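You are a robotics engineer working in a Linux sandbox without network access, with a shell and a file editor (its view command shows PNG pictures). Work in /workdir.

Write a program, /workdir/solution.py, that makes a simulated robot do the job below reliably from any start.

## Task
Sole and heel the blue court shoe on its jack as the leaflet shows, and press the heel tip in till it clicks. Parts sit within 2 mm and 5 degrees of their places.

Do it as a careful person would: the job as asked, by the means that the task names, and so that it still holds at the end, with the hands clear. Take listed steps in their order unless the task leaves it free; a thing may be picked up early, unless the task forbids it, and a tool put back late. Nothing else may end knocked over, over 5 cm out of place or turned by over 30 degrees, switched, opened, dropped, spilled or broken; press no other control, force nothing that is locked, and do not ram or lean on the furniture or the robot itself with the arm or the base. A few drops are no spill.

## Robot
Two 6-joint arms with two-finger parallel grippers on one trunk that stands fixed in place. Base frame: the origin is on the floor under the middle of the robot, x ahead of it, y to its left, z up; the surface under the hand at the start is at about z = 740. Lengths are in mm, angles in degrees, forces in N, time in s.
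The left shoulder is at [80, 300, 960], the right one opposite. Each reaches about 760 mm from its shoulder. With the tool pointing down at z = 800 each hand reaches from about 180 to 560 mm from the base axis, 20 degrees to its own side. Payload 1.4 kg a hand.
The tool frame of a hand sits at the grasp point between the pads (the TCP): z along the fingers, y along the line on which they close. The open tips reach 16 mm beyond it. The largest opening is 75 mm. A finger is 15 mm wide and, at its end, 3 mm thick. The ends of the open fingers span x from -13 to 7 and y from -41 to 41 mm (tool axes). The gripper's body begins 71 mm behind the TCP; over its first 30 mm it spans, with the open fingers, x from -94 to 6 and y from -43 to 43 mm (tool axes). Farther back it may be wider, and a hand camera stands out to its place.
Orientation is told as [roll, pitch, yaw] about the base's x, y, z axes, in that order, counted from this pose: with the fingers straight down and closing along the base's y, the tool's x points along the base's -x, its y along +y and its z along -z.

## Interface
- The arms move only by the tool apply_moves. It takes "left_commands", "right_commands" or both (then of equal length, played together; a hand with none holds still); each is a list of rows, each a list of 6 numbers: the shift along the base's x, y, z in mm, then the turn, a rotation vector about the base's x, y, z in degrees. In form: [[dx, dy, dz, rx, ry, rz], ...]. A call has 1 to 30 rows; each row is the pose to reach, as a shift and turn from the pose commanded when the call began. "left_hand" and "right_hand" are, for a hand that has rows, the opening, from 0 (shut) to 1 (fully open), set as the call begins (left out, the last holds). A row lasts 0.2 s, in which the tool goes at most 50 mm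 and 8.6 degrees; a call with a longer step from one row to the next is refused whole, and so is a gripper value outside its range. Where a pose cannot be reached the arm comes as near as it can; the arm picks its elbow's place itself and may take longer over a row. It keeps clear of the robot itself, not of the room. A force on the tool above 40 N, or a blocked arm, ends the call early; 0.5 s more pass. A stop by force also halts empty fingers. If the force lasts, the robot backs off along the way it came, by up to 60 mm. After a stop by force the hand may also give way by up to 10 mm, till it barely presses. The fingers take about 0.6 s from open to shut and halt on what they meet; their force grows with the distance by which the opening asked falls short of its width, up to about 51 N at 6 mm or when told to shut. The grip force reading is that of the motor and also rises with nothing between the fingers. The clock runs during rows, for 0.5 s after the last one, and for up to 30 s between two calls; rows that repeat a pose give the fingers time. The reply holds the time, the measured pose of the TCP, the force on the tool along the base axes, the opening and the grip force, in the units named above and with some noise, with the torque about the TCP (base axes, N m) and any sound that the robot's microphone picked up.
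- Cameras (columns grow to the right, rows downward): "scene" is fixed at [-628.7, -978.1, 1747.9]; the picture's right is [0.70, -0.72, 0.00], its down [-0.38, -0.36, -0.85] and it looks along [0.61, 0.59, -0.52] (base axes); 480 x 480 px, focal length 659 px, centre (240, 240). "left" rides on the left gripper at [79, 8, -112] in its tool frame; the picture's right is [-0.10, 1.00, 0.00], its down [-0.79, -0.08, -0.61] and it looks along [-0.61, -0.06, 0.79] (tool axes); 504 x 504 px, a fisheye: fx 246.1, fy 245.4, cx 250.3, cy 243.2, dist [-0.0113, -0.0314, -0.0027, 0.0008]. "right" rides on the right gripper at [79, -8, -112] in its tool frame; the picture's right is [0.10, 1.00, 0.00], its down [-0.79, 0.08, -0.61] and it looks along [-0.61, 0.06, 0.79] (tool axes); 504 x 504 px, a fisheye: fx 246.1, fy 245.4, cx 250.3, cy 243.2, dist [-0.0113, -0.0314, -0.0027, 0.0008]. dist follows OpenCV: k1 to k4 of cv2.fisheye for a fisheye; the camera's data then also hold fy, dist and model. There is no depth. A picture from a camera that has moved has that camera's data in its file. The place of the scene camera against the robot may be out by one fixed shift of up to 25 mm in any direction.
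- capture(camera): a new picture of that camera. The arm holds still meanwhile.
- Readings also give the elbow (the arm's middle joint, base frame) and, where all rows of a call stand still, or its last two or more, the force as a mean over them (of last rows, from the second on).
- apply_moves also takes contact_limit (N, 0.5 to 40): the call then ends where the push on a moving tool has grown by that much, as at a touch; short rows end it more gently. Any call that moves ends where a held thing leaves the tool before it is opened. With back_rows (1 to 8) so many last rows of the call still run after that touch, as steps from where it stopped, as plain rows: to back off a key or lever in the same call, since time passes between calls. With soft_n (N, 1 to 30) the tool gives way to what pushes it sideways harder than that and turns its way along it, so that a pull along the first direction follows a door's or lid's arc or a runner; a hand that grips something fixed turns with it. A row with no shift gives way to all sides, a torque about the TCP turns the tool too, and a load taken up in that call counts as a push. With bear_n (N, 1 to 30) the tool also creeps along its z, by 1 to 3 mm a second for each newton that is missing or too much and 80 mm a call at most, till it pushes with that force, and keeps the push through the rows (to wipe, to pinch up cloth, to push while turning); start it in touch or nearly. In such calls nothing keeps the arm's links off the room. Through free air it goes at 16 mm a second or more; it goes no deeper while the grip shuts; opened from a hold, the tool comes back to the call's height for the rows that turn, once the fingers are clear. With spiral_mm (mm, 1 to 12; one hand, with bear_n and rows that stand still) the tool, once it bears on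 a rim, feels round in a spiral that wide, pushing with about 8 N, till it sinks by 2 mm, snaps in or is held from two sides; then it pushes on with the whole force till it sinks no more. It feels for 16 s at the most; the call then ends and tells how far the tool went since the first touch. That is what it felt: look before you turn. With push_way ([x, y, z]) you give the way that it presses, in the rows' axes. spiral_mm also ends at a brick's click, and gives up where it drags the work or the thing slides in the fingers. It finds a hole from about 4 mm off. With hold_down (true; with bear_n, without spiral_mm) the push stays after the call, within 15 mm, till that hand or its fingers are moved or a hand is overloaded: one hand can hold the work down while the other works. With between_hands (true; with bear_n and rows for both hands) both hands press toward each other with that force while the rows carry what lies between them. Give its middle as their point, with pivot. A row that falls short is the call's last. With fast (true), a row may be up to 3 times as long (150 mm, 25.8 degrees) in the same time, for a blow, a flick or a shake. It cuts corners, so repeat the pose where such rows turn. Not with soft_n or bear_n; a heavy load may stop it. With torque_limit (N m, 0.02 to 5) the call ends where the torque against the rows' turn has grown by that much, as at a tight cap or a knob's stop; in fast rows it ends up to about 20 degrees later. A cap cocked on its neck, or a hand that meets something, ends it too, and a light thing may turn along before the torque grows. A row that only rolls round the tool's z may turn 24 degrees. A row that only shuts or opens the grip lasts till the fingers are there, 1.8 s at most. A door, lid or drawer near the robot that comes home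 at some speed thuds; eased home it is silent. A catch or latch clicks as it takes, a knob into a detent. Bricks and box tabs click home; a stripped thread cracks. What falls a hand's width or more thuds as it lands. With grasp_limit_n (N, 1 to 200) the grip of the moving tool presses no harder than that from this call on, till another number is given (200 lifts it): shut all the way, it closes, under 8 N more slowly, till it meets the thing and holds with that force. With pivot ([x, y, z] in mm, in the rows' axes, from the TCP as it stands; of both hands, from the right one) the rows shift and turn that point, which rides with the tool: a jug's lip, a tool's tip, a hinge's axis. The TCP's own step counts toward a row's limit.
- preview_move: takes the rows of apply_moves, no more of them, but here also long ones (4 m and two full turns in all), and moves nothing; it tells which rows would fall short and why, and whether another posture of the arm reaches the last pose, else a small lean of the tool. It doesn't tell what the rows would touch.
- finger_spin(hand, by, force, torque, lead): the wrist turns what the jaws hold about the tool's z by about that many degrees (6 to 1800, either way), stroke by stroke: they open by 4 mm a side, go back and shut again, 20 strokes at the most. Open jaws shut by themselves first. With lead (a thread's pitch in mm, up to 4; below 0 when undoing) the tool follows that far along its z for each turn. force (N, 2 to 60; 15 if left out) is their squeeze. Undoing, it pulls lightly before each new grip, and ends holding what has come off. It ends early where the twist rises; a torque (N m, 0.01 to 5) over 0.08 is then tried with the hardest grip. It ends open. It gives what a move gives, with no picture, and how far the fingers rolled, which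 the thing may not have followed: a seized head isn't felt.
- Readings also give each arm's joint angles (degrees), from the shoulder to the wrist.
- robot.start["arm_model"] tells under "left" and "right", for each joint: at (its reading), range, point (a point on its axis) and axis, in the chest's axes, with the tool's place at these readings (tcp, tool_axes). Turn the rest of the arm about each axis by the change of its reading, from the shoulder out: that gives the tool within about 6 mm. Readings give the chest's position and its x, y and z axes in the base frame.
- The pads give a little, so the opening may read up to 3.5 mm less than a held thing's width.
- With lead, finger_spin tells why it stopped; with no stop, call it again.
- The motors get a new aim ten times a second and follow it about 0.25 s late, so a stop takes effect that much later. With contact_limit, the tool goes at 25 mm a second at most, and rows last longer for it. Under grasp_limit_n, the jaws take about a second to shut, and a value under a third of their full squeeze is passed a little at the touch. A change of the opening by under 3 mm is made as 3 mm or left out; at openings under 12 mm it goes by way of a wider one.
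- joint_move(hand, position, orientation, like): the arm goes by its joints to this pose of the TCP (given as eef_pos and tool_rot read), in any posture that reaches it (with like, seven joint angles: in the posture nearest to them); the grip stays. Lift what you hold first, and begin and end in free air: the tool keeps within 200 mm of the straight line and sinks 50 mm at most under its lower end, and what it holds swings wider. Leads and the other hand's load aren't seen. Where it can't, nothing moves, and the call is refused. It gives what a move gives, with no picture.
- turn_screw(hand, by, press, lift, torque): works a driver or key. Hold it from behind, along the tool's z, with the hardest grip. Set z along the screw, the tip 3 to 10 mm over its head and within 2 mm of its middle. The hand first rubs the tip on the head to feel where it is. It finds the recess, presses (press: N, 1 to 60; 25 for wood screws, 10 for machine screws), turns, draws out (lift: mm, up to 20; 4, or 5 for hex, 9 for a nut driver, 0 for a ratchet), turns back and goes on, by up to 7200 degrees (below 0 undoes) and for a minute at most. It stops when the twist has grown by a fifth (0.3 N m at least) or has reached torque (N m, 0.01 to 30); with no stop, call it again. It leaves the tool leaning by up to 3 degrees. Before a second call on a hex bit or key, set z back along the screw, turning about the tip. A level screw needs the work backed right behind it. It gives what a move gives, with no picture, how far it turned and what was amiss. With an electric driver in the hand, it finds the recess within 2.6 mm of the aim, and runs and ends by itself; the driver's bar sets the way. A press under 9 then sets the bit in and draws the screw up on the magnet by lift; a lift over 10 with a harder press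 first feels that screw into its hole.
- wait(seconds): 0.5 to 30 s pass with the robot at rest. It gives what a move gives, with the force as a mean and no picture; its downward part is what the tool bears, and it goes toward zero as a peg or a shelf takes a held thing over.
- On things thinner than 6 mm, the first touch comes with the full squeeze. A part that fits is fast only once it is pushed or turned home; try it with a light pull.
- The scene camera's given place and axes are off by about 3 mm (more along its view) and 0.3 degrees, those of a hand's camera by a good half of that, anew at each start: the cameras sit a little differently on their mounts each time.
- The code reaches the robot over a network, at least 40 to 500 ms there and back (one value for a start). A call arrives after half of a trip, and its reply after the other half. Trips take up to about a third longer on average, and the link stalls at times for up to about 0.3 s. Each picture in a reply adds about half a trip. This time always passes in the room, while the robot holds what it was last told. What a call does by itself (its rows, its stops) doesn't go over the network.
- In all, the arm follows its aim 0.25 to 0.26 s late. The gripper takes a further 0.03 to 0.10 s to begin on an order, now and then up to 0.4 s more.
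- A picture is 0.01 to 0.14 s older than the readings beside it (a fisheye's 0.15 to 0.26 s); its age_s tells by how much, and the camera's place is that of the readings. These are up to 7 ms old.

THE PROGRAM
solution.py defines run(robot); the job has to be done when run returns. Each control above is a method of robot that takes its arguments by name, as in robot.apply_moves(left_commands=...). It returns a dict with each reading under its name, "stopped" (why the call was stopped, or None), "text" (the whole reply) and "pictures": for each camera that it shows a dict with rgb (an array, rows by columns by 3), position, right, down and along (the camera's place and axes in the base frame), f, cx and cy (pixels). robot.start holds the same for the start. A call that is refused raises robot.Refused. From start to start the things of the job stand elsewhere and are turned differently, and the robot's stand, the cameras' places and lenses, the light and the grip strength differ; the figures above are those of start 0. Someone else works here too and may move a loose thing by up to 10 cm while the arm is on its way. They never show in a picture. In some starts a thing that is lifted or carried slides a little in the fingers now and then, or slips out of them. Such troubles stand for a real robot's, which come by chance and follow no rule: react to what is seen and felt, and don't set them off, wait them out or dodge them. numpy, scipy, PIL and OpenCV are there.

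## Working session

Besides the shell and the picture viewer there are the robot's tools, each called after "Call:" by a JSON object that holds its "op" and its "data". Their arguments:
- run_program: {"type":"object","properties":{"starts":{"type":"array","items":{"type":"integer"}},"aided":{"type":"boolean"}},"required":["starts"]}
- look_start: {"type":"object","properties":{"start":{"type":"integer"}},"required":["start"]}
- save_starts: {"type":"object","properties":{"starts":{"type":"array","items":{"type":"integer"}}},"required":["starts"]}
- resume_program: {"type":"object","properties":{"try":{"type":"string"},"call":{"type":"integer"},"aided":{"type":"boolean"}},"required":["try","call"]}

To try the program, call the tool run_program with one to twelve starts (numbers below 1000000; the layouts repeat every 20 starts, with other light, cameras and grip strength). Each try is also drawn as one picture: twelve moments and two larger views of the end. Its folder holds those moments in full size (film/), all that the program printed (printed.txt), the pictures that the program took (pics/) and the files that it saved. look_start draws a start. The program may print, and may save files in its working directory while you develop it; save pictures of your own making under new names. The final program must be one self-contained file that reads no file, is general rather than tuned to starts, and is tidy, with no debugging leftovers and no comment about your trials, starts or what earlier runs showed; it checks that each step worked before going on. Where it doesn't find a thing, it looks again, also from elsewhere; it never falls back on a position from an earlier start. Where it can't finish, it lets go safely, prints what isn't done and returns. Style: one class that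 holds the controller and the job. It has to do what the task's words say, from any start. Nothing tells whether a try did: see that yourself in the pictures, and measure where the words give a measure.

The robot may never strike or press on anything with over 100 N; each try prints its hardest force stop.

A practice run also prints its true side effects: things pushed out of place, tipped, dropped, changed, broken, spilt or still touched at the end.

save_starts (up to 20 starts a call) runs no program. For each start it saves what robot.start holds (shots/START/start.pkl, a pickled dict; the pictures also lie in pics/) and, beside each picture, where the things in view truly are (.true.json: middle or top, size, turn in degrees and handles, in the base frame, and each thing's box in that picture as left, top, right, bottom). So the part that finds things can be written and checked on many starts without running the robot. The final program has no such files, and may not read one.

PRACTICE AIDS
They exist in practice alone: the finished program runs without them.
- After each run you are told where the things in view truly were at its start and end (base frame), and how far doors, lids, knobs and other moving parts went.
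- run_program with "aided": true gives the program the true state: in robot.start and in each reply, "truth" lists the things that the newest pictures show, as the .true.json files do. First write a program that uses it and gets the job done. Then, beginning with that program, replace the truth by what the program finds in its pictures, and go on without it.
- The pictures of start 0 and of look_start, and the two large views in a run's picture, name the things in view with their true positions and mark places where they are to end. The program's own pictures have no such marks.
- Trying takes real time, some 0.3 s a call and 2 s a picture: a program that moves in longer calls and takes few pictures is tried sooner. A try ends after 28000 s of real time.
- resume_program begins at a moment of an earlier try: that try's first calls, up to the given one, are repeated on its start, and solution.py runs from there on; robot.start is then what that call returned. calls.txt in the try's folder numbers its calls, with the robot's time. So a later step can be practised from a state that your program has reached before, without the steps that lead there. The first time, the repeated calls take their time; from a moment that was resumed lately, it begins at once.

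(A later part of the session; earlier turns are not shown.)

```bash
cd /workdir; cat src/e_a_state.py src/e_b_motion.py
```

```text
# ---------------------------------------------------------------- the controller and the job

ARM_ERRORS = np.array([  # what the readings do not show, as mean and spread; six numbers to a row
    [np.zeros(6), np.array([2, 2, 2, 2, 2, 2]) * DEG],  # the joints' zero points
    [np.array([0, .05, .07, .3, 1, 0]) * DEG, np.array([0, .05, .07, .3, .5, .3]) * DEG],  # their give under load
    [np.array([-.15, 0, 0, 0, 0, 0]) * DEG, np.array([.08, .05, .05, .05, .05, .05]) * DEG],  # their play
    [np.zeros(6), np.array([.07, .05, .06, .1, .12, .12]) * DEG],  # what changes from move to move
    [np.zeros(6), spread(4, .5)],  # the shoulder's place
    [np.zeros(6), spread(1.5, .2)]])  # the camera's seat
HOMES = {  # where to look first, against the shoe: middle and reach, and whether the thing lies about square
    'sole': ((-95, 140, -62), (80, 70), True), 'shank': ((-65, 210, -64), (80, 70), True),
    'cork': ((-160, -105, -85), (60, 60), True), 'tread': ((-30, -105, -85), (60, 60), True),
    'plate': ((-95, -195, -85), (60, 60), True), 'holder': ((-170, -195, -88), (60, 60), True),
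    'heel': ((-80, -200, -84), (170, 130), False), 'tip': ((-80, -200, -92), (170, 130), False)}
SUPPORTS = {  # heights of a part's origin when it lies level on its stand, the board or the bench
    'shank': (760,), 'sole': (757.5,), 'cork': (718.3, 708.6, 700.6), 'tread': (712.1, 702.1, 694.1), 'heel': (741.5, 733.5),
    'plate': (719.7, 709.7, 701.7), 'tip': (722.2,), 'holder': (722.2,)}
STANDS = {  # where the middle of each stand lies from those of the things on it
    'board': {'cork': (68, -40, 0), 'tread': (-62, -39, 0), 'plate': (1, 48, 0), 'holder': (78, 48, 0)},
    'rest': {'sole': (0, 24, 0), 'shank': (-40, -55, 0)}}
BOARD_SPOTS = ((-3, 40, 0), (74, -44, 0))
FRICTION = np.array([.15, 1, .45, .2, .25, .3]) * DEG  # how far a joint's aim must lead it to start it
DRAG = np.array([.15, .65, .45, .2, .25, .3]) * DEG  # and how far it stops short
STIFFNESS = np.array([80, 80, 80, 10, 10, 10]) * 1000


class Cobbler:
    """Keeps a joint estimate of the arms' errors and the things' poses, and does the job with it."""

    def __init__(self, robot):
        self.robot, self.reply = robot, robot.start
        self.random = np.random.default_rng(0)
        self.q = {hand: read_joints(hand, robot.start) for hand in SIDE}
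        self.aim = dict(self.q)
        self.lag, self.bias = ({hand: np.zeros(6) for hand in SIDE} for _ in range(2))
        self.trust = dict.fromkeys(SIDE, 0)
        self.opening = dict.fromkeys(SIDE, 75.)
        self.fixtures = {'bench': frame([450, 0, TABLE]), 'anything': frame([430, 0, 900]),
                         'leaflet': frame([490, 0, TABLE]) @ turn(Y, 31)}
        self.poses, self.holder_of, self.homes, self.views, self.done = {}, {}, {}, [], []
        self.lens, self.width, self.clicked = prepare(robot.start['pictures']['left']), 0, False
        self.slots = {'left': np.arange(36), 'right': np.arange(36, 72)}
        self.slots.update({name: 72 + 6 * i + np.arange(6) for i, name in enumerate(MESH)})
        self.state, spreads = (np.r_[np.tile(ARM_ERRORS[:, k].ravel(), 2), np.zeros(6 * len(MESH))] for k in (0, 1))
        self.doubt = np.diag(spreads ** 2)

    # ------------------------------------------------------------ the estimate

    def errors(self, hand, q):
        """How far the joints lie from these readings, the loads on them and the shoulder's true pose."""
        zero, give, play, wobble, stand, _ = self.state[self.slots[hand]].reshape(6, 6)
        load, shoulder = gravity_torques(*arm_chain(hand, q)), frame([60, 300 * SIDE[hand], 960])
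        return zero + give * load + play * self.lag[hand] + wobble, load, shoulder @ screw(stand) @ inverse(shoulder)

    def tool(self, hand):
        """The true tool pose, and how its twist in the base frame depends on the state."""
        error, load, base = self.errors(hand, self.q[hand])
        T, points, axes = arm_chain(hand, self.q[hand] + error)
        joints, slope = joint_twists(points, axes), np.zeros((6, len(self.state)))
        slope[:, self.slots[hand][:30]] = np.c_[joints, joints * load, joints * self.lag[hand], joints, adjoint(frame(points[0]))]
        return base @ T, slope

    def eye(self, hand):
        T, slope = self.tool(hand)
        seat = self.slots[hand][30:]
        T = T @ CAMERA[hand] @ screw(self.state[seat])
        slope[:, seat] = adjoint(T)
        return T, slope

    def locate(self, name):
        if name in SIDE:
            return self.tool(name)
        T, slope = self.tool(self.holder_of[name]) if name in self.holder_of else (np.eye(4), np.zeros((6, len(self.state))))
        T = T @ self.poses[name]
        slope[:, self.slots[name]] = adjoint(T)
        return T, slope

    def pose(self, name):
        return self.locate(name)[0]

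    def middle(self, name):
        return carry(self.pose(name), MESH[name].middle)

    def relation(self, origin, name):
        """A thing's pose in a frame (given with its slope), and the slope of its own twist."""
        T, slope = self.locate(name)
        return inverse(origin[0]) @ T, adjoint(inverse(T)) @ (slope - origin[1])

    def absorb(self, relation, pose, curvature, pull=np.zeros(6)):
        """Kalman update with a measurement of a relative pose."""
        total = np.zeros(len(self.state))
        for _ in range(3):
            T, slope = relation()
            gain = self.doubt @ slope.T @ np.linalg.inv(np.eye(6) + curvature @ slope @ self.doubt @ slope.T)
            step = gain @ (pull + curvature @ (twist_of(inverse(T) @ pose) + slope @ total)) - total
            total += step
            self.state[:72] += step[:72]
            for name in self.poses:
                self.poses[name] = self.poses[name] @ screw(step[self.slots[name]])
        self.doubt -= gain @ curvature @ slope @ self.doubt
        self.doubt = (self.doubt + self.doubt.T) / 2

    def loosen(self, name, shift, degrees):
        """Allow for a thing having moved by about so much along and about its own axes."""
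        self.doubt[np.ix_(self.slots[name], self.slots[name])] += doubt_about(name, np.eye(4), shift, degrees)

    def put(self, name, pose, doubt):
        i = self.slots[name]
        self.poses[name] = pose
        self.holder_of.pop(name, None)
        self.doubt[i] = self.doubt[:, i] = 0
        self.doubt[np.ix_(i, i)] = doubt

    def hand_over(self, name, hand):
        """From now on the thing rides with this hand, or (None) with the bench."""
        origin = self.tool(hand) if hand else (np.eye(4), 0)
        self.poses[name], slope = self.relation(origin, name)
        self.holder_of.pop(name, None)
        if hand:
            self.holder_of[name] = hand
        change = np.eye(len(self.state))
        change[self.slots[name]] = slope
        self.doubt = change @ self.doubt @ change.T

    def expect(self, name, pose, shift, degrees, origin=None):
        """Take in that a thing lies about so, in the base frame or in that of another thing."""
        self.absorb(lambda: self.relation(self.locate(origin) if origin else (np.eye(4), 0), name), pose,
                    np.linalg.inv(doubt_about(name, pose, shift, degrees)))

    def note(self, reply):
        """Take in the readings after a move."""
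        self.reply = reply
        self.clicked |= 'click' in reply['text']
        for hand in SIDE:
            q, wobble = read_joints(hand, reply), self.slots[hand][18:24]
            way = np.abs(q - self.q[hand]).max()
            kept = np.exp(-way / .3) * (.8 if way > .06 * DEG else 1)
            self.q[hand], self.opening[hand] = q, reply[hand + '_opening']
            self.lag[hand] = np.tanh(2 * (self.aim[hand] - q) / FRICTION)
            self.state[wobble] *= kept
            self.doubt[wobble] *= kept
            self.doubt[:, wobble] *= kept
            self.doubt[wobble, wobble] += (1 - kept ** 2) * ARM_ERRORS[3, 1] ** 2
        for name in self.holder_of:
            self.loosen(name, .08, .15)

    # ------------------------------------------------------------ seeing

    def stage(self, view, hand, tool=None):
        """Tell a view where its camera is (or would be, at that tool pose) and what may stand in its way."""
        tools = {h: tool if h == hand and tool is not None else self.pose(h) for h in SIDE}
        view.pose = tools[hand] @ CAMERA[hand] @ screw(self.state[self.slots[hand][30:]])
        to_eye = inverse(view.pose)
        view.solids = {name: carry(to_eye @ self.pose(name), MESH[name].triangles) for name in self.poses}
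        view.solids.update({h: carry(to_eye @ tools[h], finger_mesh(self.opening[h]).triangles) for h in SIDE})
        if 'shoe' in self.poses:
            corners = carry(to_eye @ self.fixtures['leaflet'], [(0, -215, 0), (0, 215, 0), (0, 215, 310), (0, -215, 310)])
            view.solids['leaflet'] = corners[[(0, 1, 2), (0, 2, 3)], :]
        centres, radii = arm_balls(OTHER[hand], self.true_joints(OTHER[hand]), hand_balls(OTHER[hand]))
        view.balls = np.c_[carry(to_eye, centres), radii]

    def observe(self, view, hand, name, loose=False):
        """Fit a thing where it is expected in a new picture, or near there if it is loose. A poor fit is not used."""
        T, slope = self.relation(self.eye(hand), name)
        pose, doubt = view.pose @ T, slope @ self.doubt @ slope.T
        fit = search(view, name, pose, doubt, self.random, 2)
        if loose and fit.points > 12:
            for shift, degrees in ((1, 2), (3, 7)):
                if fit.quality < .88:
                    again = search(view, name, pose, doubt + doubt_about(name, np.eye(4), shift, degrees), self.random, 2)
                    if again.quality > max(.55, fit.quality + .09) and again.points > .7 * fit.points:
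                        fit = again
                        self.loosen(name, shift, degrees)
        fit.good = fit.points > 12 and fit.quality > .5
        if fit.good:
            self.trust_fit(view, hand, name, fit, doubt_about(name, np.eye(4), .12, 25 / size_of(name)))
        return fit

    def trust_fit(self, view, hand, name, fit, floor):
        soften = np.linalg.inv(np.eye(6) + fit.curvature @ floor)
        self.absorb(lambda: self.relation(self.eye(hand), name), inverse(view.pose) @ fit.pose, soften @ fit.curvature, soften @ fit.pull)
        self.stage(view, hand)

    def observe_fingers(self, view, hand):
        """Learn how the camera sits from where it shows its own fingers."""
        self.stage(view, hand)
        T, slope = self.relation(self.eye(hand), hand)
        fit = refine([view], hand, finger_mesh(self.opening[hand]), view.pose @ T, slope @ self.doubt @ slope.T, (4, 3, 2, 1.5, 1))
        if fit.quality > .5:
            self.trust_fit(view, hand, hand, fit, np.diag(spread(.25, .2) ** 2))

    def judge(self, views, name, pose):
        """Fit a guess to the pictures, and mark it down as far as it sinks into the bench or another thing."""
        fit = weigh(views, name, pose)
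        points = carry(fit.pose, MESH[name].points)
        gaps = {other: box_distance(other, self.pose(other), np.r_[[carry(fit.pose, core_of(name))], points])
                for other in self.poses if other != name}
        sunk = -min([points[:, 2].min() - TABLE] + [gap.min() + 2 for gap in gaps.values()])
        fit.score -= .02 * max(0, sunk - 3) + .3 * any(gap[0] < 0 for other, gap in gaps.items() if other in PARTS)
        fit.rank = (fit.score - .35) * fit.points ** .4
        return fit

    def identify(self, name, spots, square=False, hints=()):
        """The best fit of a thing near one of these spots, each given with the pictures that show it best."""
        guesses = [(score - .02 * k, pose, views[:4]) for spot, views in spots for k, (score, pose) in
                   enumerate(anneal(views[:3], name, spot, trial_turns(name, square, self.random), self.random)[:4])]
        guesses = sorted(guesses, key=lambda guess: -guess[0])[:3 if square else 6]
        fits = [self.judge(views, name, pose) for _, pose, views in guesses] + [self.judge(spots[0][1], name, T) for T in hints]
        best = max(fits, key=lambda fit: fit.rank, default=None)
        if best and not square:
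            for changes in (look_alikes(name), [screw(spread(1, 6) * self.random.normal(size=6)) for _ in range(3)]):
                best = max([best] + [self.judge(best.views, name, best.pose @ T) for T in changes], key=lambda fit: fit.rank)
        return best

    def detect(self, views, name, middle, reach, square=False):
        """The best fit of a thing anywhere round this middle, on the bench or on the shoe."""
        for view, other in product(views, set(self.poses) - set(self.holder_of)):
            view.solids[other] = carry(inverse(view.pose) @ self.poses[other], MESH[other].triangles)
        x, y = (np.arange(-r, r + 1, 3.) for r in reach)
        grid = middle + np.stack(np.broadcast_arrays(x[:, None], y, 0), -1)
        if 'shoe' in self.poses:
            along, across, _ = carry(inverse(self.pose('shoe')), grid.reshape(-1, 3)).T.reshape(3, len(x), -1)
            over = (np.abs(across) < 42) & (np.abs(along + 92) < 122)
            grid[over, 2] = SEAT_HEIGHT + 16 + arch(along[over])
        free = grid[..., 0] > 0
        for other in set(self.poses) - {name, 'shoe', *self.done}:
            free &= box_distance(other, self.pose(other), grid) > 5
        return self.identify(name, blobs(views, name, grid, free), square)

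    def true_joints(self, hand):
        return arm_joints(hand, self.pose(hand))

    # ------------------------------------------------------------ keeping clear

    def obstacles(self):
        return {**self.fixtures, **{name: T for name, T in self.poses.items() if name not in self.holder_of}}

    def distance(self, points, names):
        return np.min([box_distance(name, T, points) for name, T in self.obstacles().items() if name in names], 0)

    def riding(self, hand):
        """Balls that ride on the tool: gripper, camera, fingers and what is held."""
        held = [carry(self.poses[name], MESH[name].points[::12]) for name, holder in self.holder_of.items() if holder == hand]
        points = np.vstack([finger_points(self.opening[hand])] + held)
        return np.vstack([hand_balls(hand), np.c_[points, np.zeros(len(points))]])

    def arm(self, hand, T=None):
        """The balls that fill an arm as it stands, or as it would stand at a tool pose."""
        return arm_balls(hand, arm_joints(hand, self.pose(hand) if T is None else T), self.riding(hand))

    def free_space(self, centres, radii):
        """The least distance between an arm's balls and the things or the trunk."""
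        trunk = np.where(radii < 40, centres[..., 0] - 125, np.inf)
        return (np.minimum(trunk, self.distance(centres, BOXES)) - radii).min(-1)

    def clearance(self, hand, q):
        """The least distance between the arm and anything else, for each row of true joint angles."""
        balls = arm_balls(hand, q, self.riding(hand))
        return np.minimum(self.free_space(*balls), arm_gap(balls, self.arm(OTHER[hand])) - 8)

    def room(self, hand, q):
        """Degrees left to the nearest joint limit, for true joint angles."""
        return np.minimum(joint_room(q) + 1, joint_room(q + self.q[hand] - self.true_joints(hand)))

    def route(self, hand, goal):
        """Corners of a path in true joint angles that keeps clear of everything, or None."""
        ends = np.array([self.true_joints(hand), goal])
        tight = self.clearance(hand, ends) - 3

        def free(a, b):
            path = np.linspace(a, b, 22)
            need = (tight + 35 * np.linalg.norm(path[..., None, :] - ends, axis=-1)).min(-1)
            return (self.clearance(hand, path) > np.minimum(need, 22)).all(0)

        def length(*corners):
            return sum(np.linalg.norm(b - a, axis=-1) for a, b in zip(corners, corners[1:]))

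        if free(*ends):
            return [goal]
        lifted = arm_joints(hand, frame(np.outer([40, 80, 130], Z))[:, None] @ arm_chain(hand, ends)[0]).reshape(-1, 6)
        for scatter in (.15, .3, .45, .6):
            via = ends[0] + (goal - ends[0]) * self.random.uniform(0, 1, (300, 1))
            via = np.r_[lifted, via + scatter * (self.random.normal(size=(300, 6)) * [.6, 1, 1, 1, 1, 1] - [0, 1, 0, 0, 0, 0])]
            via = via[(self.room(hand, via) > 2) & (self.clearance(hand, via) > 25)]
            via = via[np.argsort(length(ends[0], via, goal))[:45]]
            if len(via):
                first, last = (free(end + 0 * via, via) for end in ends)
                if (first & last).any():
                    return [via[first & last][0], goal]
                for a, b in sorted(product(via[first], via[last]), key=lambda ab: length(ends[0], *ab, goal))[:40]:
                    if free(a, b):
                        return [a, b, goal]
        return None

    # ------------------------------------------------------------ moving

    def readings_for(self, hand, T):
        """The joint readings at which the tool truly has this pose."""
        error, _, base = self.errors(hand, arm_joints(hand, T))
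        return arm_joints(hand, inverse(base) @ T) - error

    def send(self, hand, aims, opening=None):
        """Command the arm through these joint angles, with more rows where a step is too long. Tells whether all ran."""
        corners, aims = [self.aim[hand]] + list(np.clip(aims, JOINT_LOW - DEG, JOINT_HIGH + DEG)), []
        for a, b in zip(corners, corners[1:]):
            T = arm_chain(hand, np.linspace(a, b, 9))[0]
            steps = max(np.linalg.norm(np.diff(T[:, :3, 3], axis=0), axis=1).max() / 40,
                        np.linalg.norm(rotation_vector(T[1:] @ inverse(T[:-1])), axis=1).max() / 7.5)
            aims += list(np.linspace(a, b, int(8 * steps) + 2)[1:])
        fingers = {} if opening is None else {hand + '_hand': float(np.clip(opening / 75, 0, 1))}
        for i in range(0, len(aims), 30):
            before, T = arm_chain(hand, self.aim[hand])[0], arm_chain(hand, np.array(aims[i:i + 30]))[0]
            rows = np.c_[T[:, :3, 3] - before[:3, 3], rotation_vector(T @ inverse(before))].tolist()
            reply = self.robot.apply_moves(**{hand + '_commands': rows}, **fingers)
            self.aim[hand] = aims[i:i + 30][-1]
            self.note(reply)
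            if reply['stopped']:
                self.aim[hand], self.trust[hand] = self.q[hand], 0
                break
        self.check_grip()
        return not reply['stopped']

    def check_grip(self):
        for name, hand in list(self.holder_of.items()):
            if self.opening[hand] < self.width - 7:
                self.hand_over(name, None)
                raise RuntimeError('the %s has left the fingers' % name)

    def set_fingers(self, hand, opening):
        self.send(hand, [self.aim[hand]] * 2, opening)

    def try_travel(self, hand, goal, opening=None):
        """Go to a tool pose by a free way. Tells whether there was one."""
        corners = self.route(hand, arm_joints(hand, goal))
        if corners is None:
            return False
        self.bias[hand], self.trust[hand] = np.zeros(6), 0
        if not self.send(hand, np.repeat([self.readings_for(hand, arm_chain(hand, q)[0]) for q in corners], 2, 0), opening):
            raise RuntimeError('the %s arm was stopped on its way' % hand)
        return True

    def travel(self, hand, goal, opening=None):
        if not self.try_travel(hand, goal, opening):
            raise RuntimeError('the %s hand finds no free way' % hand)

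    def park(self, hand):
        goal = frame([340, 300 * SIDE[hand], 970]) @ turn(Y, -20) @ DOWN
        if np.linalg.norm(self.pose(hand)[:3, 3] - goal[:3, 3]) > 30:
            self.try_travel(hand, goal, None if hand in self.holder_of.values() else 75)

    def slide(self, hand, goal, step=6):
        """Go straight to a nearby pose, with each joint's aim ahead of it by what its friction takes."""
        start = self.pose(hand)
        twist = twist_of(inverse(start) @ goal)
        shares = np.linspace(0, 1, int(np.linalg.norm(twist[:3]) / step) + 2)[1:-1]
        path = [self.readings_for(hand, T) for T in [start @ screw(twist * share) for share in shares] + [goal]]
        lead = DRAG * np.clip((path[-1] - self.q[hand]) / (.15 * DEG), -1, 1) + self.bias[hand] * (goal[2, 3] < start[2, 3])
        self.send(hand, [q + lead for q in path + path[-1:]])

    def back_off(self, hand, way):
        self.slide(hand, frame(way) @ self.pose(hand), 8)

    def glide(self, hand, goal, way=Z):
        """Hop back and come in on a pose so that every joint arrives moving, and learn by how much it misses."""
        q, top = (self.readings_for(hand, frame(way * lift) @ goal) for lift in (0, 8))
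        side = np.where(np.abs(top - q) > .25 * DEG, np.sign(top - q), -1)
        top = q + side * np.maximum(np.abs(top - q), .25 * DEG)
        aims = [top + side * FRICTION * 1.2] * 2 + [q + (top - q) * share - side * DRAG for share in (.8, .6, .4, .2, 0, 0, 0)]
        if self.send(hand, np.array(aims) + self.bias[hand]):
            self.trust[hand] += 1
            self.bias[hand] = np.clip(self.bias[hand] + (q - self.q[hand]) / min(self.trust[hand] + .5, 3.5), -2 * DEG, 2 * DEG)

    def settle(self, hand, goal, miss, way=Z):
        """Glide to the pose that goal() gives till miss() is under 1, asking a little less each time."""
        for k in range(10):
            self.glide(hand, goal(), way)
            if miss() < 1 + .06 * k:
                break

    # ------------------------------------------------------------ looking

    def look(self, hand, loose=None):
        """Take a picture and update all that is near. Tells whether the loose thing, which may have moved, was seen."""
        view, seen = prepare(self.robot.capture(camera=hand)['pictures'][hand]), False
        self.stage(view, hand)
        for name in sorted(self.poses, key=lambda name: (name == loose, name != 'shoe', -len(MESH[name].points))):
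            if name == loose or np.linalg.norm(self.middle(name) - view.pose[:3, 3]) < 320:
                self.loosen(name, .03, .02)
                seen = self.observe(view, hand, name, name == loose).good and name == loose
        self.views = self.views[-5:] + [view]
        return seen

    def inspect(self, name, hands=SIDE):
        """Look at a part with the cameras that are near it; one of them has to see it."""
        near = [hand for hand in hands if np.linalg.norm(self.pose(hand)[:3, 3] - self.middle(name)) < 230]
        if not any([self.look(hand, name) for hand in near]):
            raise RuntimeError('the %s is not seen where it was' % name)

    def viewpoints(self, hand, target, way, distance, count=1):
        """Tool poses from which the hand's camera sees the target along about this way, the best first."""
        n, draw = 10000, self.random.uniform
        T = turn(Z, draw(-120, 120, n)) @ turn(Y, draw(-70, 35, n)) @ turn(X, draw(-35, 35, n)) @ DOWN
        up, aside, far = draw(-.05, .6, n), draw(-.4, .4, n), distance * draw(.8, 1.9, n)
        ray = (T[:, :3, :3] @ unit(np.c_[-np.tan(up), aside, np.ones(n)])[..., None])[..., 0]
        T[:, :3, 3] = target - ray * far[:, None] - carry(T, CAMERA[hand][:3, 3])
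        q = arm_joints(hand, T)
        cost = ((np.arccos(np.clip(ray @ unit(np.asarray(way, float)), -1, 1)) / (14 * DEG)) ** 2 + (5 * np.log(far / distance)) ** 2
                + ((up - .22) / .3) ** 2 + (aside / .3) ** 2 + np.abs(q - self.q[hand]).sum(1) * .5)
        order, good = np.argsort(cost), []
        order = order[self.room(hand, q[order]) > 3]
        for batch in np.array_split(order, len(order) // 150 + 1):
            sight = target - ray[batch, None] * np.linspace(40, far[batch] - 20, 8).T[..., None]
            free = (ball_distance(sight, *self.arm(OTHER[hand])) > 5) & (self.distance(sight, ('shoe', 'leaflet')) > 2)
            good += list(T[batch[free.all(1) & (self.clearance(hand, q[batch]) > 24)]]) if len(batch) else []
            if len(good) >= count:
                break
        return good[:count]

    def view(self, hand, target, way, distance):
        """Look at a point from about this way. Tells whether the hand could get there."""
        reached = any(self.try_travel(hand, T, 75) for T in self.viewpoints(hand, np.asarray(target, float), way, distance, 3))
        if reached:
            self.look(hand)
        return reached

    def information(self, hand, T, name):
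        """What a picture from this tool pose would tell about a thing's twist."""
        self.stage(self.lens, hand, T)
        edge = outline(self.lens, name, MESH[name], self.pose(name))
        A = (edge.normals[:, None] @ edge.slope)[:, 0]
        return A.T @ (A * edge.weight[:, None])

    def watch(self, name, base, sweep):
        """Bring the free hand's camera to where it best sees a held part meet its base, clear of the other's sweep."""
        holder = self.holder_of[name]
        hand, things = OTHER[holder], (name, base)
        known = [self.information(holder, self.pose(holder), thing) + np.linalg.inv(doubt_about(thing, np.eye(4), 1, 1))
                 for thing in things]
        poses = [T for ahead, down in ((0, .4), (.5, .5), (0, 1), (.7, 1.2), (-.4, .7), (1, .3))
                 for T in self.viewpoints(hand, self.middle(name), [ahead, -SIDE[hand], -down], 130 + size_of(name) / 4, 2)
                 if all(arm_gap(self.arm(hand, T), self.arm(holder, pose)) > 18 for pose in sweep)]
        slopes = np.vstack([np.c_[np.eye(3), -skew(p)] for p in guide_points(name)])
        poses.sort(key=lambda T: sum(np.trace(slopes @ np.linalg.solve(before + self.information(hand, T, thing), slopes.T))
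                                     for before, thing in zip(known, things)))
        return any(self.try_travel(hand, T, 75) for T in poses[:4])
```

```bash
cd /workdir; cat src/e_c_find.py src/e_d_plan.py src/e_e_job.py
```

```text
    # ------------------------------------------------------------ finding things

    def find_shoe(self):
        target = middle = np.array([450, 20, 865.])
        for hand, way in [('left', (.25, -.15, -1)), ('right', (.25, .15, -1)), ('left', (.5, -.5, -1)), ('right', (.5, .5, -1))] * 2:
            fit = self.view(hand, target, way, 290) and self.detect(self.views[-1:], 'shoe', middle, (190, 230), True)
            if fit and fit.score > .5:
                target = carry(fit.pose, MESH['shoe'].middle)
                fit = search(self.views[-1], 'shoe', fit.pose, doubt_about('shoe', fit.pose, 2, 2), self.random)
                if fit.quality > .7 and fit.points > 190:
                    break
            self.park(hand)
        else:
            raise RuntimeError('the shoe is not to be seen')
        level = frame([*fit.pose[:2, 3], SEAT_HEIGHT]) @ turn(Z, heading(fit.pose))
        self.put('shoe', level, doubt_about('shoe', level, [30, 30, .01], [.01, .01, 5]))
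        self.trust_fit(self.views[-1], hand, 'shoe', fit, doubt_about('shoe', np.eye(4), .5, .3))
        del self.fixtures['anything']
        floor = TABLE - SEAT_HEIGHT
        for name, T in (('bench', frame([-90, 0, floor])), ('leaflet', frame([31, 0, floor]) @ turn(Y, 31)),
                        ('rest', frame([-90, 190, -35])), ('board', frame([-90, -170, -60]))):
            self.fixtures[name] = self.pose('shoe') @ T
        return hand

    def accept(self, name, fit):
        self.put(name, fit.pose, fit.doubt + doubt_about(name, fit.pose, 1, .7))

    def rest_level(self, name):
        """Where a thing is seen to lie level at the height of a known support, take that as exact and return it."""
        T, middle = self.pose(name), MESH[name].middle
        for height in SUPPORTS[name]:
            if tilt(T) < 4 and abs(carry(T, middle)[2] - middle[2] - height) < 3:
                level = turn(Z, heading(T))
                level[:3, 3] = [*(carry(T, middle) - carry(level, middle))[:2], height]
                self.expect(name, level, [99, 99, .4], [.2, .2, 99])
                return height
        return None

    def survey_side(self, hand):
        """Find the things on one side of the shoe."""
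        s, homes = SIDE[hand], {name: home for name, home in HOMES.items() if home[0][1] * SIDE[hand] > 0}
        middle, self.views = np.mean([home[0] for home in homes.values()], 0), []
        for shift, way in (((0, 0, 0), (.2, 0, -1)), ((-40, 0, 0), (.5, .4 * s, -1)), ((30, 0, 0), (.4, -.5 * s, -1)),
                           ((-30, 30 * s, 0), (0, -.2 * s, -1))):
            self.view(hand, carry(self.pose('shoe'), middle + shift), way, 210)
            for name, (place, reach, square) in homes.items():
                if name not in self.poses and len(self.views) > (0 if square else 2):
                    fit = self.detect(self.views, name, carry(self.pose('shoe'), place), reach, square)
                    if fit and fit.score > .58:
                        self.accept(name, fit)
        for name in homes:
            if name in self.poses and self.rest_level(name) == SUPPORTS[name][0]:
                self.homes[name] = self.pose(name)

    def survey(self):
        """Find the shoe and the parts; seeing them from several sides also calibrates both arms."""
        for hand in SIDE:
            self.observe_fingers(prepare(self.robot.start['pictures'][hand]), hand)
        first = self.find_shoe()
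        for hand in (first, OTHER[first]):
            for way, distance in (((.2, -.3 * SIDE[hand], -1), 250), ((.3, -SIDE[hand], -1), 200), ((1, -.2 * SIDE[hand], -1), 210)):
                self.view(hand, carry(self.pose('shoe'), [MESH['shoe'].middle[0], 0, 20]), way, distance)
            self.survey_side(hand)
            self.park(hand)
        self.place_stands()

    def place_stands(self):
        for stand, offsets in STANDS.items():
            places = [np.r_[carry(T, MESH[name].middle + offsets[name])[:2], heading(T)] for name, T in self.homes.items() if name in offsets]
            x, y, angle = np.median(places, 0) if places else (*self.fixtures[stand][:2, 3], 0)
            self.fixtures[stand] = frame([x, y, TABLE + 8]) @ turn(Z, angle)

    def look_round(self, place, ways, distance, obstacle, pose):
        """Take pictures of a place with the nearer hand, keeping clear of what may stand there."""
        hand = 'left' if place[1] > .7 * self.pose('shoe')[1, 3] else 'right'
        self.fixtures[obstacle] = pose
        try:
            self.park(OTHER[hand])
            return hand if sum(self.view(hand, place, way * np.array([1, SIDE[hand], 1]), distance) for way in ways) else None
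        finally:
            del self.fixtures[obstacle]

    def confirm(self, name, guess):
        """Look closely from several sides where a part is thought to be. Tells whether it is there."""
        middle = carry(guess, MESH[name].middle)
        hand = self.look_round(middle, ((.1, 0, -1), (0, -.9, -1), (.9, 0, -1)), 110 + size_of(name) / 2.2, name, guess)
        fit = hand and self.identify(name, [(middle, self.views[::-1][:4])], hints=[guess])
        if not fit or fit.score < .57:
            return False
        self.accept(name, fit)
        self.look(hand, name)
        self.rest_level(name)
        return True

    def find(self, name):
        """Look for a part where it last was, then round there, then all over the bench. Tells whether it was found."""
        shoe, guess, self.views = self.pose('shoe'), self.poses.pop(name, None), []
        last = carry(shoe, HOMES[name][0]) if guess is None else carry(guess, MESH[name].middle)
        if guess is not None and self.distance(carry(guess, MESH[name].points), BOXES).min() < 12 and self.confirm(name, guess):
            return True
        tiles = carry(shoe, list(product((-170, -20), (-330, -190, -60, 60, 190, 330), (0,))))
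        places = [np.r_[p[:2], TABLE + 13] for p in sorted([last, *tiles], key=lambda p: np.linalg.norm((p - last)[:2]))]
        for ways in (((.2, 0, -1), (.5, .5, -1), (.3, -.5, -1)), ((-.2, .2, -1), (.9, 0, -1), (0, -.9, -1))):
            for place in places:
                self.views = []
                seen = self.look_round(place, ways, 220, 'anything', frame([shoe[0, 3] - 90, shoe[1, 3], TABLE + 30]))
                fit = seen and self.detect(self.views, name, place, (125, 125))
                if fit and fit.score > .44 and self.confirm(name, fit.pose):
                    return True
        return False

    def find_in_hand(self, name):
        """See afresh how a part sits in the fingers."""
        hand, self.views = self.holder_of[name], []
        for way in ((.2, SIDE[hand], -.3), (.7, SIDE[hand], -1)):
            self.view(OTHER[hand], self.middle(name), way, 130 + size_of(name) / 3)
        self.look(hand)
        fit = self.identify(name, [(self.middle(name), self.views)], hints=[self.pose(name)])
        if fit.score > .57:
            self.accept(name, fit)
            self.hand_over(name, hand)
        self.inspect(name)

    # ------------------------------------------------------------ choosing hands and grips

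    def finger_gaps(self, name, pose, grips):
        """For grips on a part at this pose, how far the open fingers stay from the floors and from other things."""
        points, others = carry(pose @ grips.poses, finger_points(grips.widths + 11)), set(BOXES) - {name, *FLOORS}
        middle = MESH[name].middle
        if np.linalg.norm(carry(pose, middle) - carry(self.pose('shoe'), middle)) < 15:
            others -= {'shoe', *self.done}
        return self.distance(points, FLOORS).min(-1), self.distance(points, others).min(-1)

    def grip_costs(self, hand, name, grips, pose, lift, slack=0):
        """What it costs to hold a part by each grip at this pose and above it; infinite where the hand cannot."""
        T = pose @ grips.poses
        q = arm_joints(hand, np.array([T, frame(lift * rise(T)) @ T]))
        room, costs = self.room(hand, q).min(0), np.full(len(T), np.inf)
        i = np.flatnonzero((room > 2.5 - slack) & (rise(T)[:, 2] > .6) & (T[:, 2, 2] < 0))
        if len(i):
            body = self.free_space(*arm_balls(hand, q[:, i], hand_balls(hand))).min(0)
            floor, other = self.finger_gaps(name, pose, Record(poses=grips.poses[i], widths=grips.widths[i]))
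            wants = (2 - room[i] / 6, 2 - body / 9, 2 - other / 2, np.minimum(2, 1 - floor / 2), 2 - q[0, i, 2] / .55, 4 * T[i, 2, 1])
            possible = (body > 5 - slack) & (other > .5 - slack) & (floor > 2 - GRIPS[name][0] - slack)
            costs[i] = np.where(possible, sum(np.maximum(0, want) ** 2 for want in wants[:-1]) + wants[-1] ** 2, np.inf)
        return costs

    def stops(self, name):
        """Places to put a part down for a new grip: the thing that it then sits on (None: a stand) and its pose there."""
        spins = turn(Z, np.arange(0, 360, 30))
        if name == 'tip':
            return [('holder', spin) for spin in spins if 'holder' in self.poses]
        points, poses = MESH[name].points, [self.homes[name]] if name in self.homes else []
        if name not in BENT:
            level = frame([*-MESH[name].middle[:2], -points[:, 2].min()])
            free = [self.fixtures['board'] @ frame(spot) @ spin @ level for spot in BOARD_SPOTS for spin in spins]
            poses += [T for T in free if self.distance(carry(T, points[::5]) + 5 * Z, set(BOXES) - {name}).min() > 4]
        return [(None, T) for T in poses]

    def targets(self, name):
        """Where a part can be brought, each with the cost of going on from there: first its place, then the stops."""
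        grips = HOLDS[name]
        place = Record(base='shoe', seat=np.eye(4), pose=self.pose('shoe'), lift=GUIDES[name][1][0] + 25, cost=0)
        final = {hand: grips.costs + self.grip_costs(hand, name, grips, place.pose, place.lift) for hand in SIDE}
        targets = [place]
        for base, seat in self.stops(name):
            pose = self.pose(base) @ seat if base else seat
            cost = 12 + min((final[hand] + self.grip_costs(hand, name, grips, pose, 45)).min() for hand in SIDE)
            targets += [Record(base=base, seat=seat, pose=pose, lift=40, cost=cost)] if np.isfinite(cost) else []
        return targets

    def onward(self, hand, name, grips, targets, slack=0):
        """The cost of getting a part to the shoe, for each target and each grip."""
        return np.array([target.cost + self.grip_costs(hand, name, grips, target.pose, target.lift, slack) for target in targets])

    def meeting(self, name, giver, grip, width, onward):
        """How the other hand can best take over a part that is held so: the cost, the part's pose and the new grip."""
        taker, grips, draw, n = OTHER[giver], HOLDS[name], self.random.uniform, 5000
        theirs = inverse(grip) @ grips.poses @ frame(np.outer([0, -12, -25], Z))[:, None]
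        apart = np.minimum(finger_distance(carry(theirs, finger_points(grips.widths + 5, 9)), width + 5),
                           finger_distance(carry(inverse(theirs), finger_points(width + 5, 9)), grips.widths[:, None] + 5)).min((0, 2))
        costs = np.where(apart > 4, 15 + onward + grips.costs + np.maximum(0, 2 - apart / 5) ** 2, np.inf)
        chosen = np.argsort(costs)[:16]
        over = self.pose('shoe')[:3, 3] * [1, .3, 0]
        T = (frame(over + draw([-190, -150, 830], [-40, 150, 1040], (n, 3))) @ turn(Z, draw(-180, 180, n))
             @ turn(Y, draw(-130, 60, n)) @ turn(X, draw(-12, 12, n)) @ DOWN)
        backs = frame(np.outer([0, -50], Z))
        room = self.room(taker, arm_joints(taker, T[:, None] @ backs)).min(1)
        good = np.flatnonzero(room > 5)
        good = good[self.free_space(*self.arm(taker, T[good])) > 25]
        poses = T[good, None] @ inverse(grips.poses[chosen])
        room = np.minimum(room[good, None], self.room(giver, arm_joints(giver, (poses @ grip)[..., None, :, :] @ backs)).min(-1))
        total = np.where(room > 5, costs[chosen] + np.maximum(0, 2.5 - room / 10) ** 2 + (T[good, None, 2, 3] - 830) / 100, np.inf)
        for i, j in np.transpose(np.unravel_index(np.argsort(total, None)[:200], total.shape)):
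            if np.isfinite(total[i, j]):
                tools = {taker: T[good[i]], giver: poses[i, j] @ grip}
                bodies = {hand: arm_balls(hand, arm_joints(hand, tools[hand]), hand_balls(hand)) for hand in SIDE}
                if (min(arm_gap(self.arm(hand, tools[hand]), bodies[OTHER[hand]]) for hand in SIDE) > 14
                        and self.free_space(*self.arm(giver, tools[giver] @ backs)).min() > 25):
                    return total[i, j], poses[i, j], chosen[j]
        return np.inf, None, None

    def choose_pick(self, name):
        """The hand and the number of the grip with which a lying part gets to the shoe most easily."""
        grips, targets = HOLDS[name], self.targets(name)
        now = {hand: grips.costs + self.grip_costs(hand, name, grips, self.pose(name), 45) for hand in SIDE}
        later = {hand: self.onward(hand, name, grips, targets).min(0) for hand in SIDE}
        options = [((now[hand] + later[hand]).min(), hand, (now[hand] + later[hand]).argmin()) for hand in SIDE]
        if min(options)[0] > 40:
            options += [(now[hand][k] + self.meeting(name, hand, grips.poses[k], grips.widths[k], later[OTHER[hand]])[0], hand, k)
                        for hand in SIDE for k in np.argsort(now[hand])[:24:2] if np.isfinite(now[hand][k])]
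        cost, hand, k = min(options)
        if np.isinf(cost):
            raise RuntimeError('no hand can take the %s to the shoe' % name)
        return hand, k

    # ------------------------------------------------------------ picking up and putting down

    def close_on(self, name, hand, grip, width, way):
        """Bring the fingers round a part from this side, guided by the hand's camera, and shut them."""
        def goal(back=0):
            return frame(way * back) @ self.pose(name) @ grip

        def miss():
            now, wanted = (carry(T, 13 * Z) for T in (inverse(self.pose(name)) @ self.pose(hand), grip))
            off = now - wanted - Z * (arch(now[0]) - arch(wanted[0])) * (name in BENT)
            return np.abs(off / [2, 2, GRIPS[name][1]]).max()

        self.glide(hand, goal(25), way)
        self.inspect(name)
        self.set_fingers(hand, width + 11)
        self.glide(hand, goal(10), way)
        self.inspect(name)
        for _ in range(3):
            self.settle(hand, goal, miss, way)
            self.inspect(name)
            if miss() < 1.4:
                break
        if miss() > 2.2:
            raise RuntimeError('the fingers do not get round the %s' % name)
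        self.set_fingers(hand, 0)
        if abs(self.opening[hand] + 1.5 - width) > 5:
            self.set_fingers(hand, width + 11)
            raise RuntimeError('the fingers missed the %s' % name)

    def pick(self, name, hand, grip, width):
        """Take a part from where it lies, or from the other hand, and check that it came along."""
        giver, T = self.holder_of.get(name), self.pose(name) @ grip
        way = -T[:3, 2] if giver else rise(T)
        self.travel(hand, frame(way * 45) @ T, 75)
        self.inspect(name)
        try:
            self.close_on(name, hand, grip, width, way)
        except RuntimeError:
            self.back_off(hand, way * 45)
            raise
        self.hand_over(name, hand)
        self.width = self.opening[hand]
        self.loosen(name, [1.5, 1.5, .5], [1.5, 1.5, 3])
        self.expect(name, inverse(grip), [99, .7, 99], [99, 99, 3], hand)
        if giver:
            self.set_fingers(giver, self.opening[giver] + 12)
            self.back_off(giver, -50 * self.pose(giver)[:3, 2])
        else:
            self.back_off(hand, way * 35)
        self.inspect(name)

    def fetch(self, name):
        hand, k = self.choose_pick(name)
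        grip, width = HOLDS[name].poses[k], HOLDS[name].widths[k]
        floor, _ = self.finger_gaps(name, self.pose(name), Record(poses=grip, widths=width))
        self.park(OTHER[hand])
        self.pick(name, hand, frame(self.pose(name)[2, :3] * max(0, -floor - .3)) @ grip, width)

    def release(self, name):
        hand = self.holder_of[name]
        self.hand_over(name, None)
        self.set_fingers(hand, self.opening[hand] + 11)
        self.loosen(name, 1, 1.5)
        self.back_off(hand, 35 * Z)

    def set_down(self, name, pose):
        hand = self.holder_of[name]
        self.travel(hand, frame(40 * Z) @ pose @ inverse(self.poses[name]))
        for lift in (20, 7):
            self.inspect(name)
            self.glide(hand, frame(lift * Z) @ pose @ inverse(self.poses[name]))
        self.slide(hand, frame(-3 * Z) @ pose @ inverse(self.poses[name]), 3)
        self.release(name)
        self.inspect(name)
        self.rest_level(name)

    def pass_on(self, name):
        """Take the held part a step further: to the shoe, else to a stop, else to the other hand."""
        hand, grips, targets = self.holder_of[name], HOLDS[name], self.targets(name)
        held = Record(poses=inverse(self.poses[name])[None], widths=np.array([self.width + 1.5]))
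        costs = self.onward(hand, name, held, targets, 2)[:, 0]
        self.park(OTHER[hand])
        if np.isfinite(costs.min()):
            target = targets[costs.argmin()]
            return self.fit(name, target.base, target.seat) if target.base else self.set_down(name, target.pose)
        later = self.onward(OTHER[hand], name, grips, targets).min(0)
        cost, pose, k = self.meeting(name, hand, held.poses[0], held.widths[0], later)
        if np.isinf(cost):
            return self.put_aside(name)
        self.travel(hand, pose @ held.poses[0])
        self.inspect(name)
        return self.pick(name, OTHER[hand], grips.poses[k], grips.widths[k])

    def put_aside(self, name):
        """Lay a held part on a free spot of the board or the bench, whichever way up it is held."""
        hand, draw, n = self.holder_of[name], self.random.uniform, 4000
        T = turn(Z, draw(-90, 90, n)) @ turn(Y, draw(-50, 20, n)) @ DOWN
        points = carry(T @ self.poses[name], MESH[name].points[::9])
        spots = carry(self.pose('shoe'), np.c_[draw(-170, -20, n), draw(80, 290, n) * SIDE[hand], np.zeros(n)]) * [1, 1, 0]
        T[:, :3, 3] = spots - points.mean(1) * [1, 1, 0] + np.outer(TABLE + 22 - points[..., 2].min(1), Z)
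        q = arm_joints(hand, T)
        i = np.flatnonzero(self.room(hand, q) > 4)[:600]
        self.travel(hand, frame(25 * Z) @ T[i[(self.clearance(hand, q[i]) - tilt(T[i] @ self.poses[name]) / 30).argmax()]])
        self.back_off(hand, -Z * self.distance(carry(self.pose(name), MESH[name].points), BOXES).min())
        self.release(name)
        raise RuntimeError('the %s had to be laid aside' % name)

    # ------------------------------------------------------------ fitting

    def offsets(self, name, base='shoe', seat=np.eye(4)):
        """Where a part's guide points lie against their places."""
        points = guide_points(name)
        return carry(inverse(self.pose(base)) @ self.pose(name), points) - carry(seat, points)

    def in_place(self, name, lift=0):
        off, angle = self.offsets(name), np.linalg.norm(rotation_vector(inverse(self.pose('shoe')) @ self.pose(name)))
        return np.linalg.norm(off[:, :2], axis=1).max() < 1.7 and -2.5 < off[:, 2].max() < 1.7 + lift and angle < 4

    def overhang(self, name):
        """How far the fingertips stand out under the part that they hold."""
        tips = carry(inverse(self.poses[name]), finger_points(self.width))
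        return FACES[name][0] - (tips[:, 2] - arch(tips[:, 0])).min()

    def thread(self, name, lift, goal, offsets):
        """Line a held part up just above the post or the pins that it meets at this lift, and lower it over them."""
        def miss():
            off = offsets() - hover
            return max(np.linalg.norm(off[:, :2], axis=1).max() / .6, abs(off[:, 2].mean()) / 1.6)

        hand = self.holder_of[name]
        for attempt in range(7):
            hover = carry(turn(Z, 144 * attempt), [.8 * (attempt > 1), 0, lift + 2.5])
            for _ in range(3):
                self.settle(hand, lambda: goal(hover), miss)
                self.inspect(name)
                if miss() < 1.4:
                    break
            self.slide(hand, goal(hover - 7.5 * Z), 2.5)
            self.loosen(name, .3, 1)
            self.inspect(name)
            if offsets()[:, 2].max() < max(lift - 1.3, self.overhang(name) + 1):
                return
            self.back_off(hand, 8 * Z)
            self.inspect(name)
        raise RuntimeError('the %s does not go on' % name)

    def fit(self, name, base, seat):
        """Thread the held part on the shoe (or the tip into its holder) and let go of it on its seat."""
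        def goal(shift):
            return self.pose(base) @ frame(shift) @ seat @ inverse(self.poses[name])

        hand, lifts = self.holder_of[name], GUIDES[name][1]
        self.travel(hand, goal((lifts[0] + 25) * Z))
        self.inspect(name)
        self.glide(hand, goal((lifts[0] + 12) * Z))
        self.watch(name, base, [goal(0 * Z), goal(max(45, lifts[0] + 25) * Z)])
        self.inspect(name)
        self.clicked = False
        for lift in lifts:
            self.slide(hand, goal((lift + 7) * Z))
            self.inspect(name)
            self.thread(name, lift, goal, lambda: self.offsets(name, base, seat))
        for depth in (2, 4, 7):
            self.slide(hand, goal(-depth * Z), 4)
            self.inspect(name)
            if self.offsets(name, base, seat)[:, 2].max() < max(2.5, self.overhang(name) + 3.5):
                break
        if name == 'tip' and base == 'shoe' and self.in_place(name, 11):
            self.press(hand)
        self.release(name)
        self.inspect(name)

    def press(self, hand):
        """Push straight down, harder step by step, till a click is heard; then ease off."""
        q, height = self.q[hand], self.pose(hand)[2, 3]
        T, points, axes = arm_chain(hand, q)
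        give = np.cross(axes, T[:3, 3] - points) @ -Z / STIFFNESS
        for force in range(6, 39, 4):
            if self.clicked or not self.send(hand, [q + give * force] * 3) or self.pose(hand)[2, 3] < height - 20:
                break
        self.send(hand, np.linspace(self.aim[hand], self.q[hand], 5)[1:])

    def press_tip(self):
        """Press the tip, which stands in the post, home with shut fingers."""
        top = frame(FACES['tip'][1] * Z)
        poses = np.array([top @ turn(Z, angle) @ pointing(lean, .5) for angle in range(-60, 61, 20) for lean in range(0, 56, 5)])
        pushes = Record(poses=poses, widths=np.zeros(len(poses)))
        costs = {hand: self.grip_costs(hand, 'tip', pushes, self.pose('tip'), 30) + tilt(poses @ DOWN) / 10 for hand in SIDE}
        hand = min(SIDE, key=lambda hand: costs[hand].min())
        if np.isinf(costs[hand].min()):
            raise RuntimeError('no hand reaches the tip')
        push = poses[costs[hand].argmin()]
        self.park(OTHER[hand])
        self.travel(hand, frame(30 * Z) @ self.pose('tip') @ push, 0)
        for lift in (12, 4, 4):
            self.look(hand)
            self.glide(hand, frame(lift * Z) @ self.pose('tip') @ push)
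        self.slide(hand, frame(-3 * Z) @ self.pose('tip') @ push, 3)
        self.press(hand)
        self.back_off(hand, 35 * Z)
        self.set_fingers(hand, 75)
        self.loosen('tip', [.3, .3, 3], 1.5)
        self.inspect('tip')

    # ------------------------------------------------------------ the job

    def retreat(self):
        """Lift any hand that is close to something."""
        for hand in SIDE:
            if self.free_space(*self.arm(hand)) < 15:
                self.back_off(hand, 45 * Z)

    def advance(self, name):
        """Do what a part needs next. Tells whether it needed nothing more."""
        if name in self.holder_of:
            self.pass_on(name)
        elif name == 'tip' and self.clicked and np.abs(self.offsets(name)).max() < 5:
            return True
        elif not self.in_place(name, 11 * (name == 'tip')):
            self.fetch(name)
        elif name == 'tip':
            self.press_tip()
        else:
            return True
        return False

    def mount(self, name):
        """Get a part to its place, starting afresh after each mishap. Tells whether it is there."""
        sure = name in self.poses and name != 'tip'
        for _ in range(16):
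            try:
                if not sure:
                    self.retreat()
                    if name in self.holder_of:
                        self.find_in_hand(name)
                    elif not self.find(name):
                        print('The %s is nowhere to be seen.' % name)
                        return False
                sure = True
                if self.advance(name):
                    self.expect(name, np.eye(4), .5, .5, 'shoe')
                    self.done.append(name)
                    return True
            except (RuntimeError, self.robot.Refused) as mishap:
                print('Trying again: %s.' % mishap)
                sure = False
        return False

    def clear_hands(self):
        """Lay down what is still held and take both hands away from the work."""
        for step in [self.retreat] + [partial(self.put_aside, name) for name in self.holder_of] + [partial(self.park, hand) for hand in SIDE] * 2:
            try:
                step()
            except (RuntimeError, self.robot.Refused) as mishap:
                print('While clearing away: %s.' % mishap)

    def work(self):
        try:
            self.survey()
            all(self.mount(name) for name in PARTS)
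        except (RuntimeError, self.robot.Refused) as mishap:
            print('Stopping: %s.' % mishap)
        self.clear_hands()
        left = [name for name in PARTS if name not in self.done]
        print('Not done: %s.' % ', '.join(left) if left else 'The shoe is soled and heeled, and the tip has clicked home.')


def run(robot):
    Cobbler(robot).work()
```

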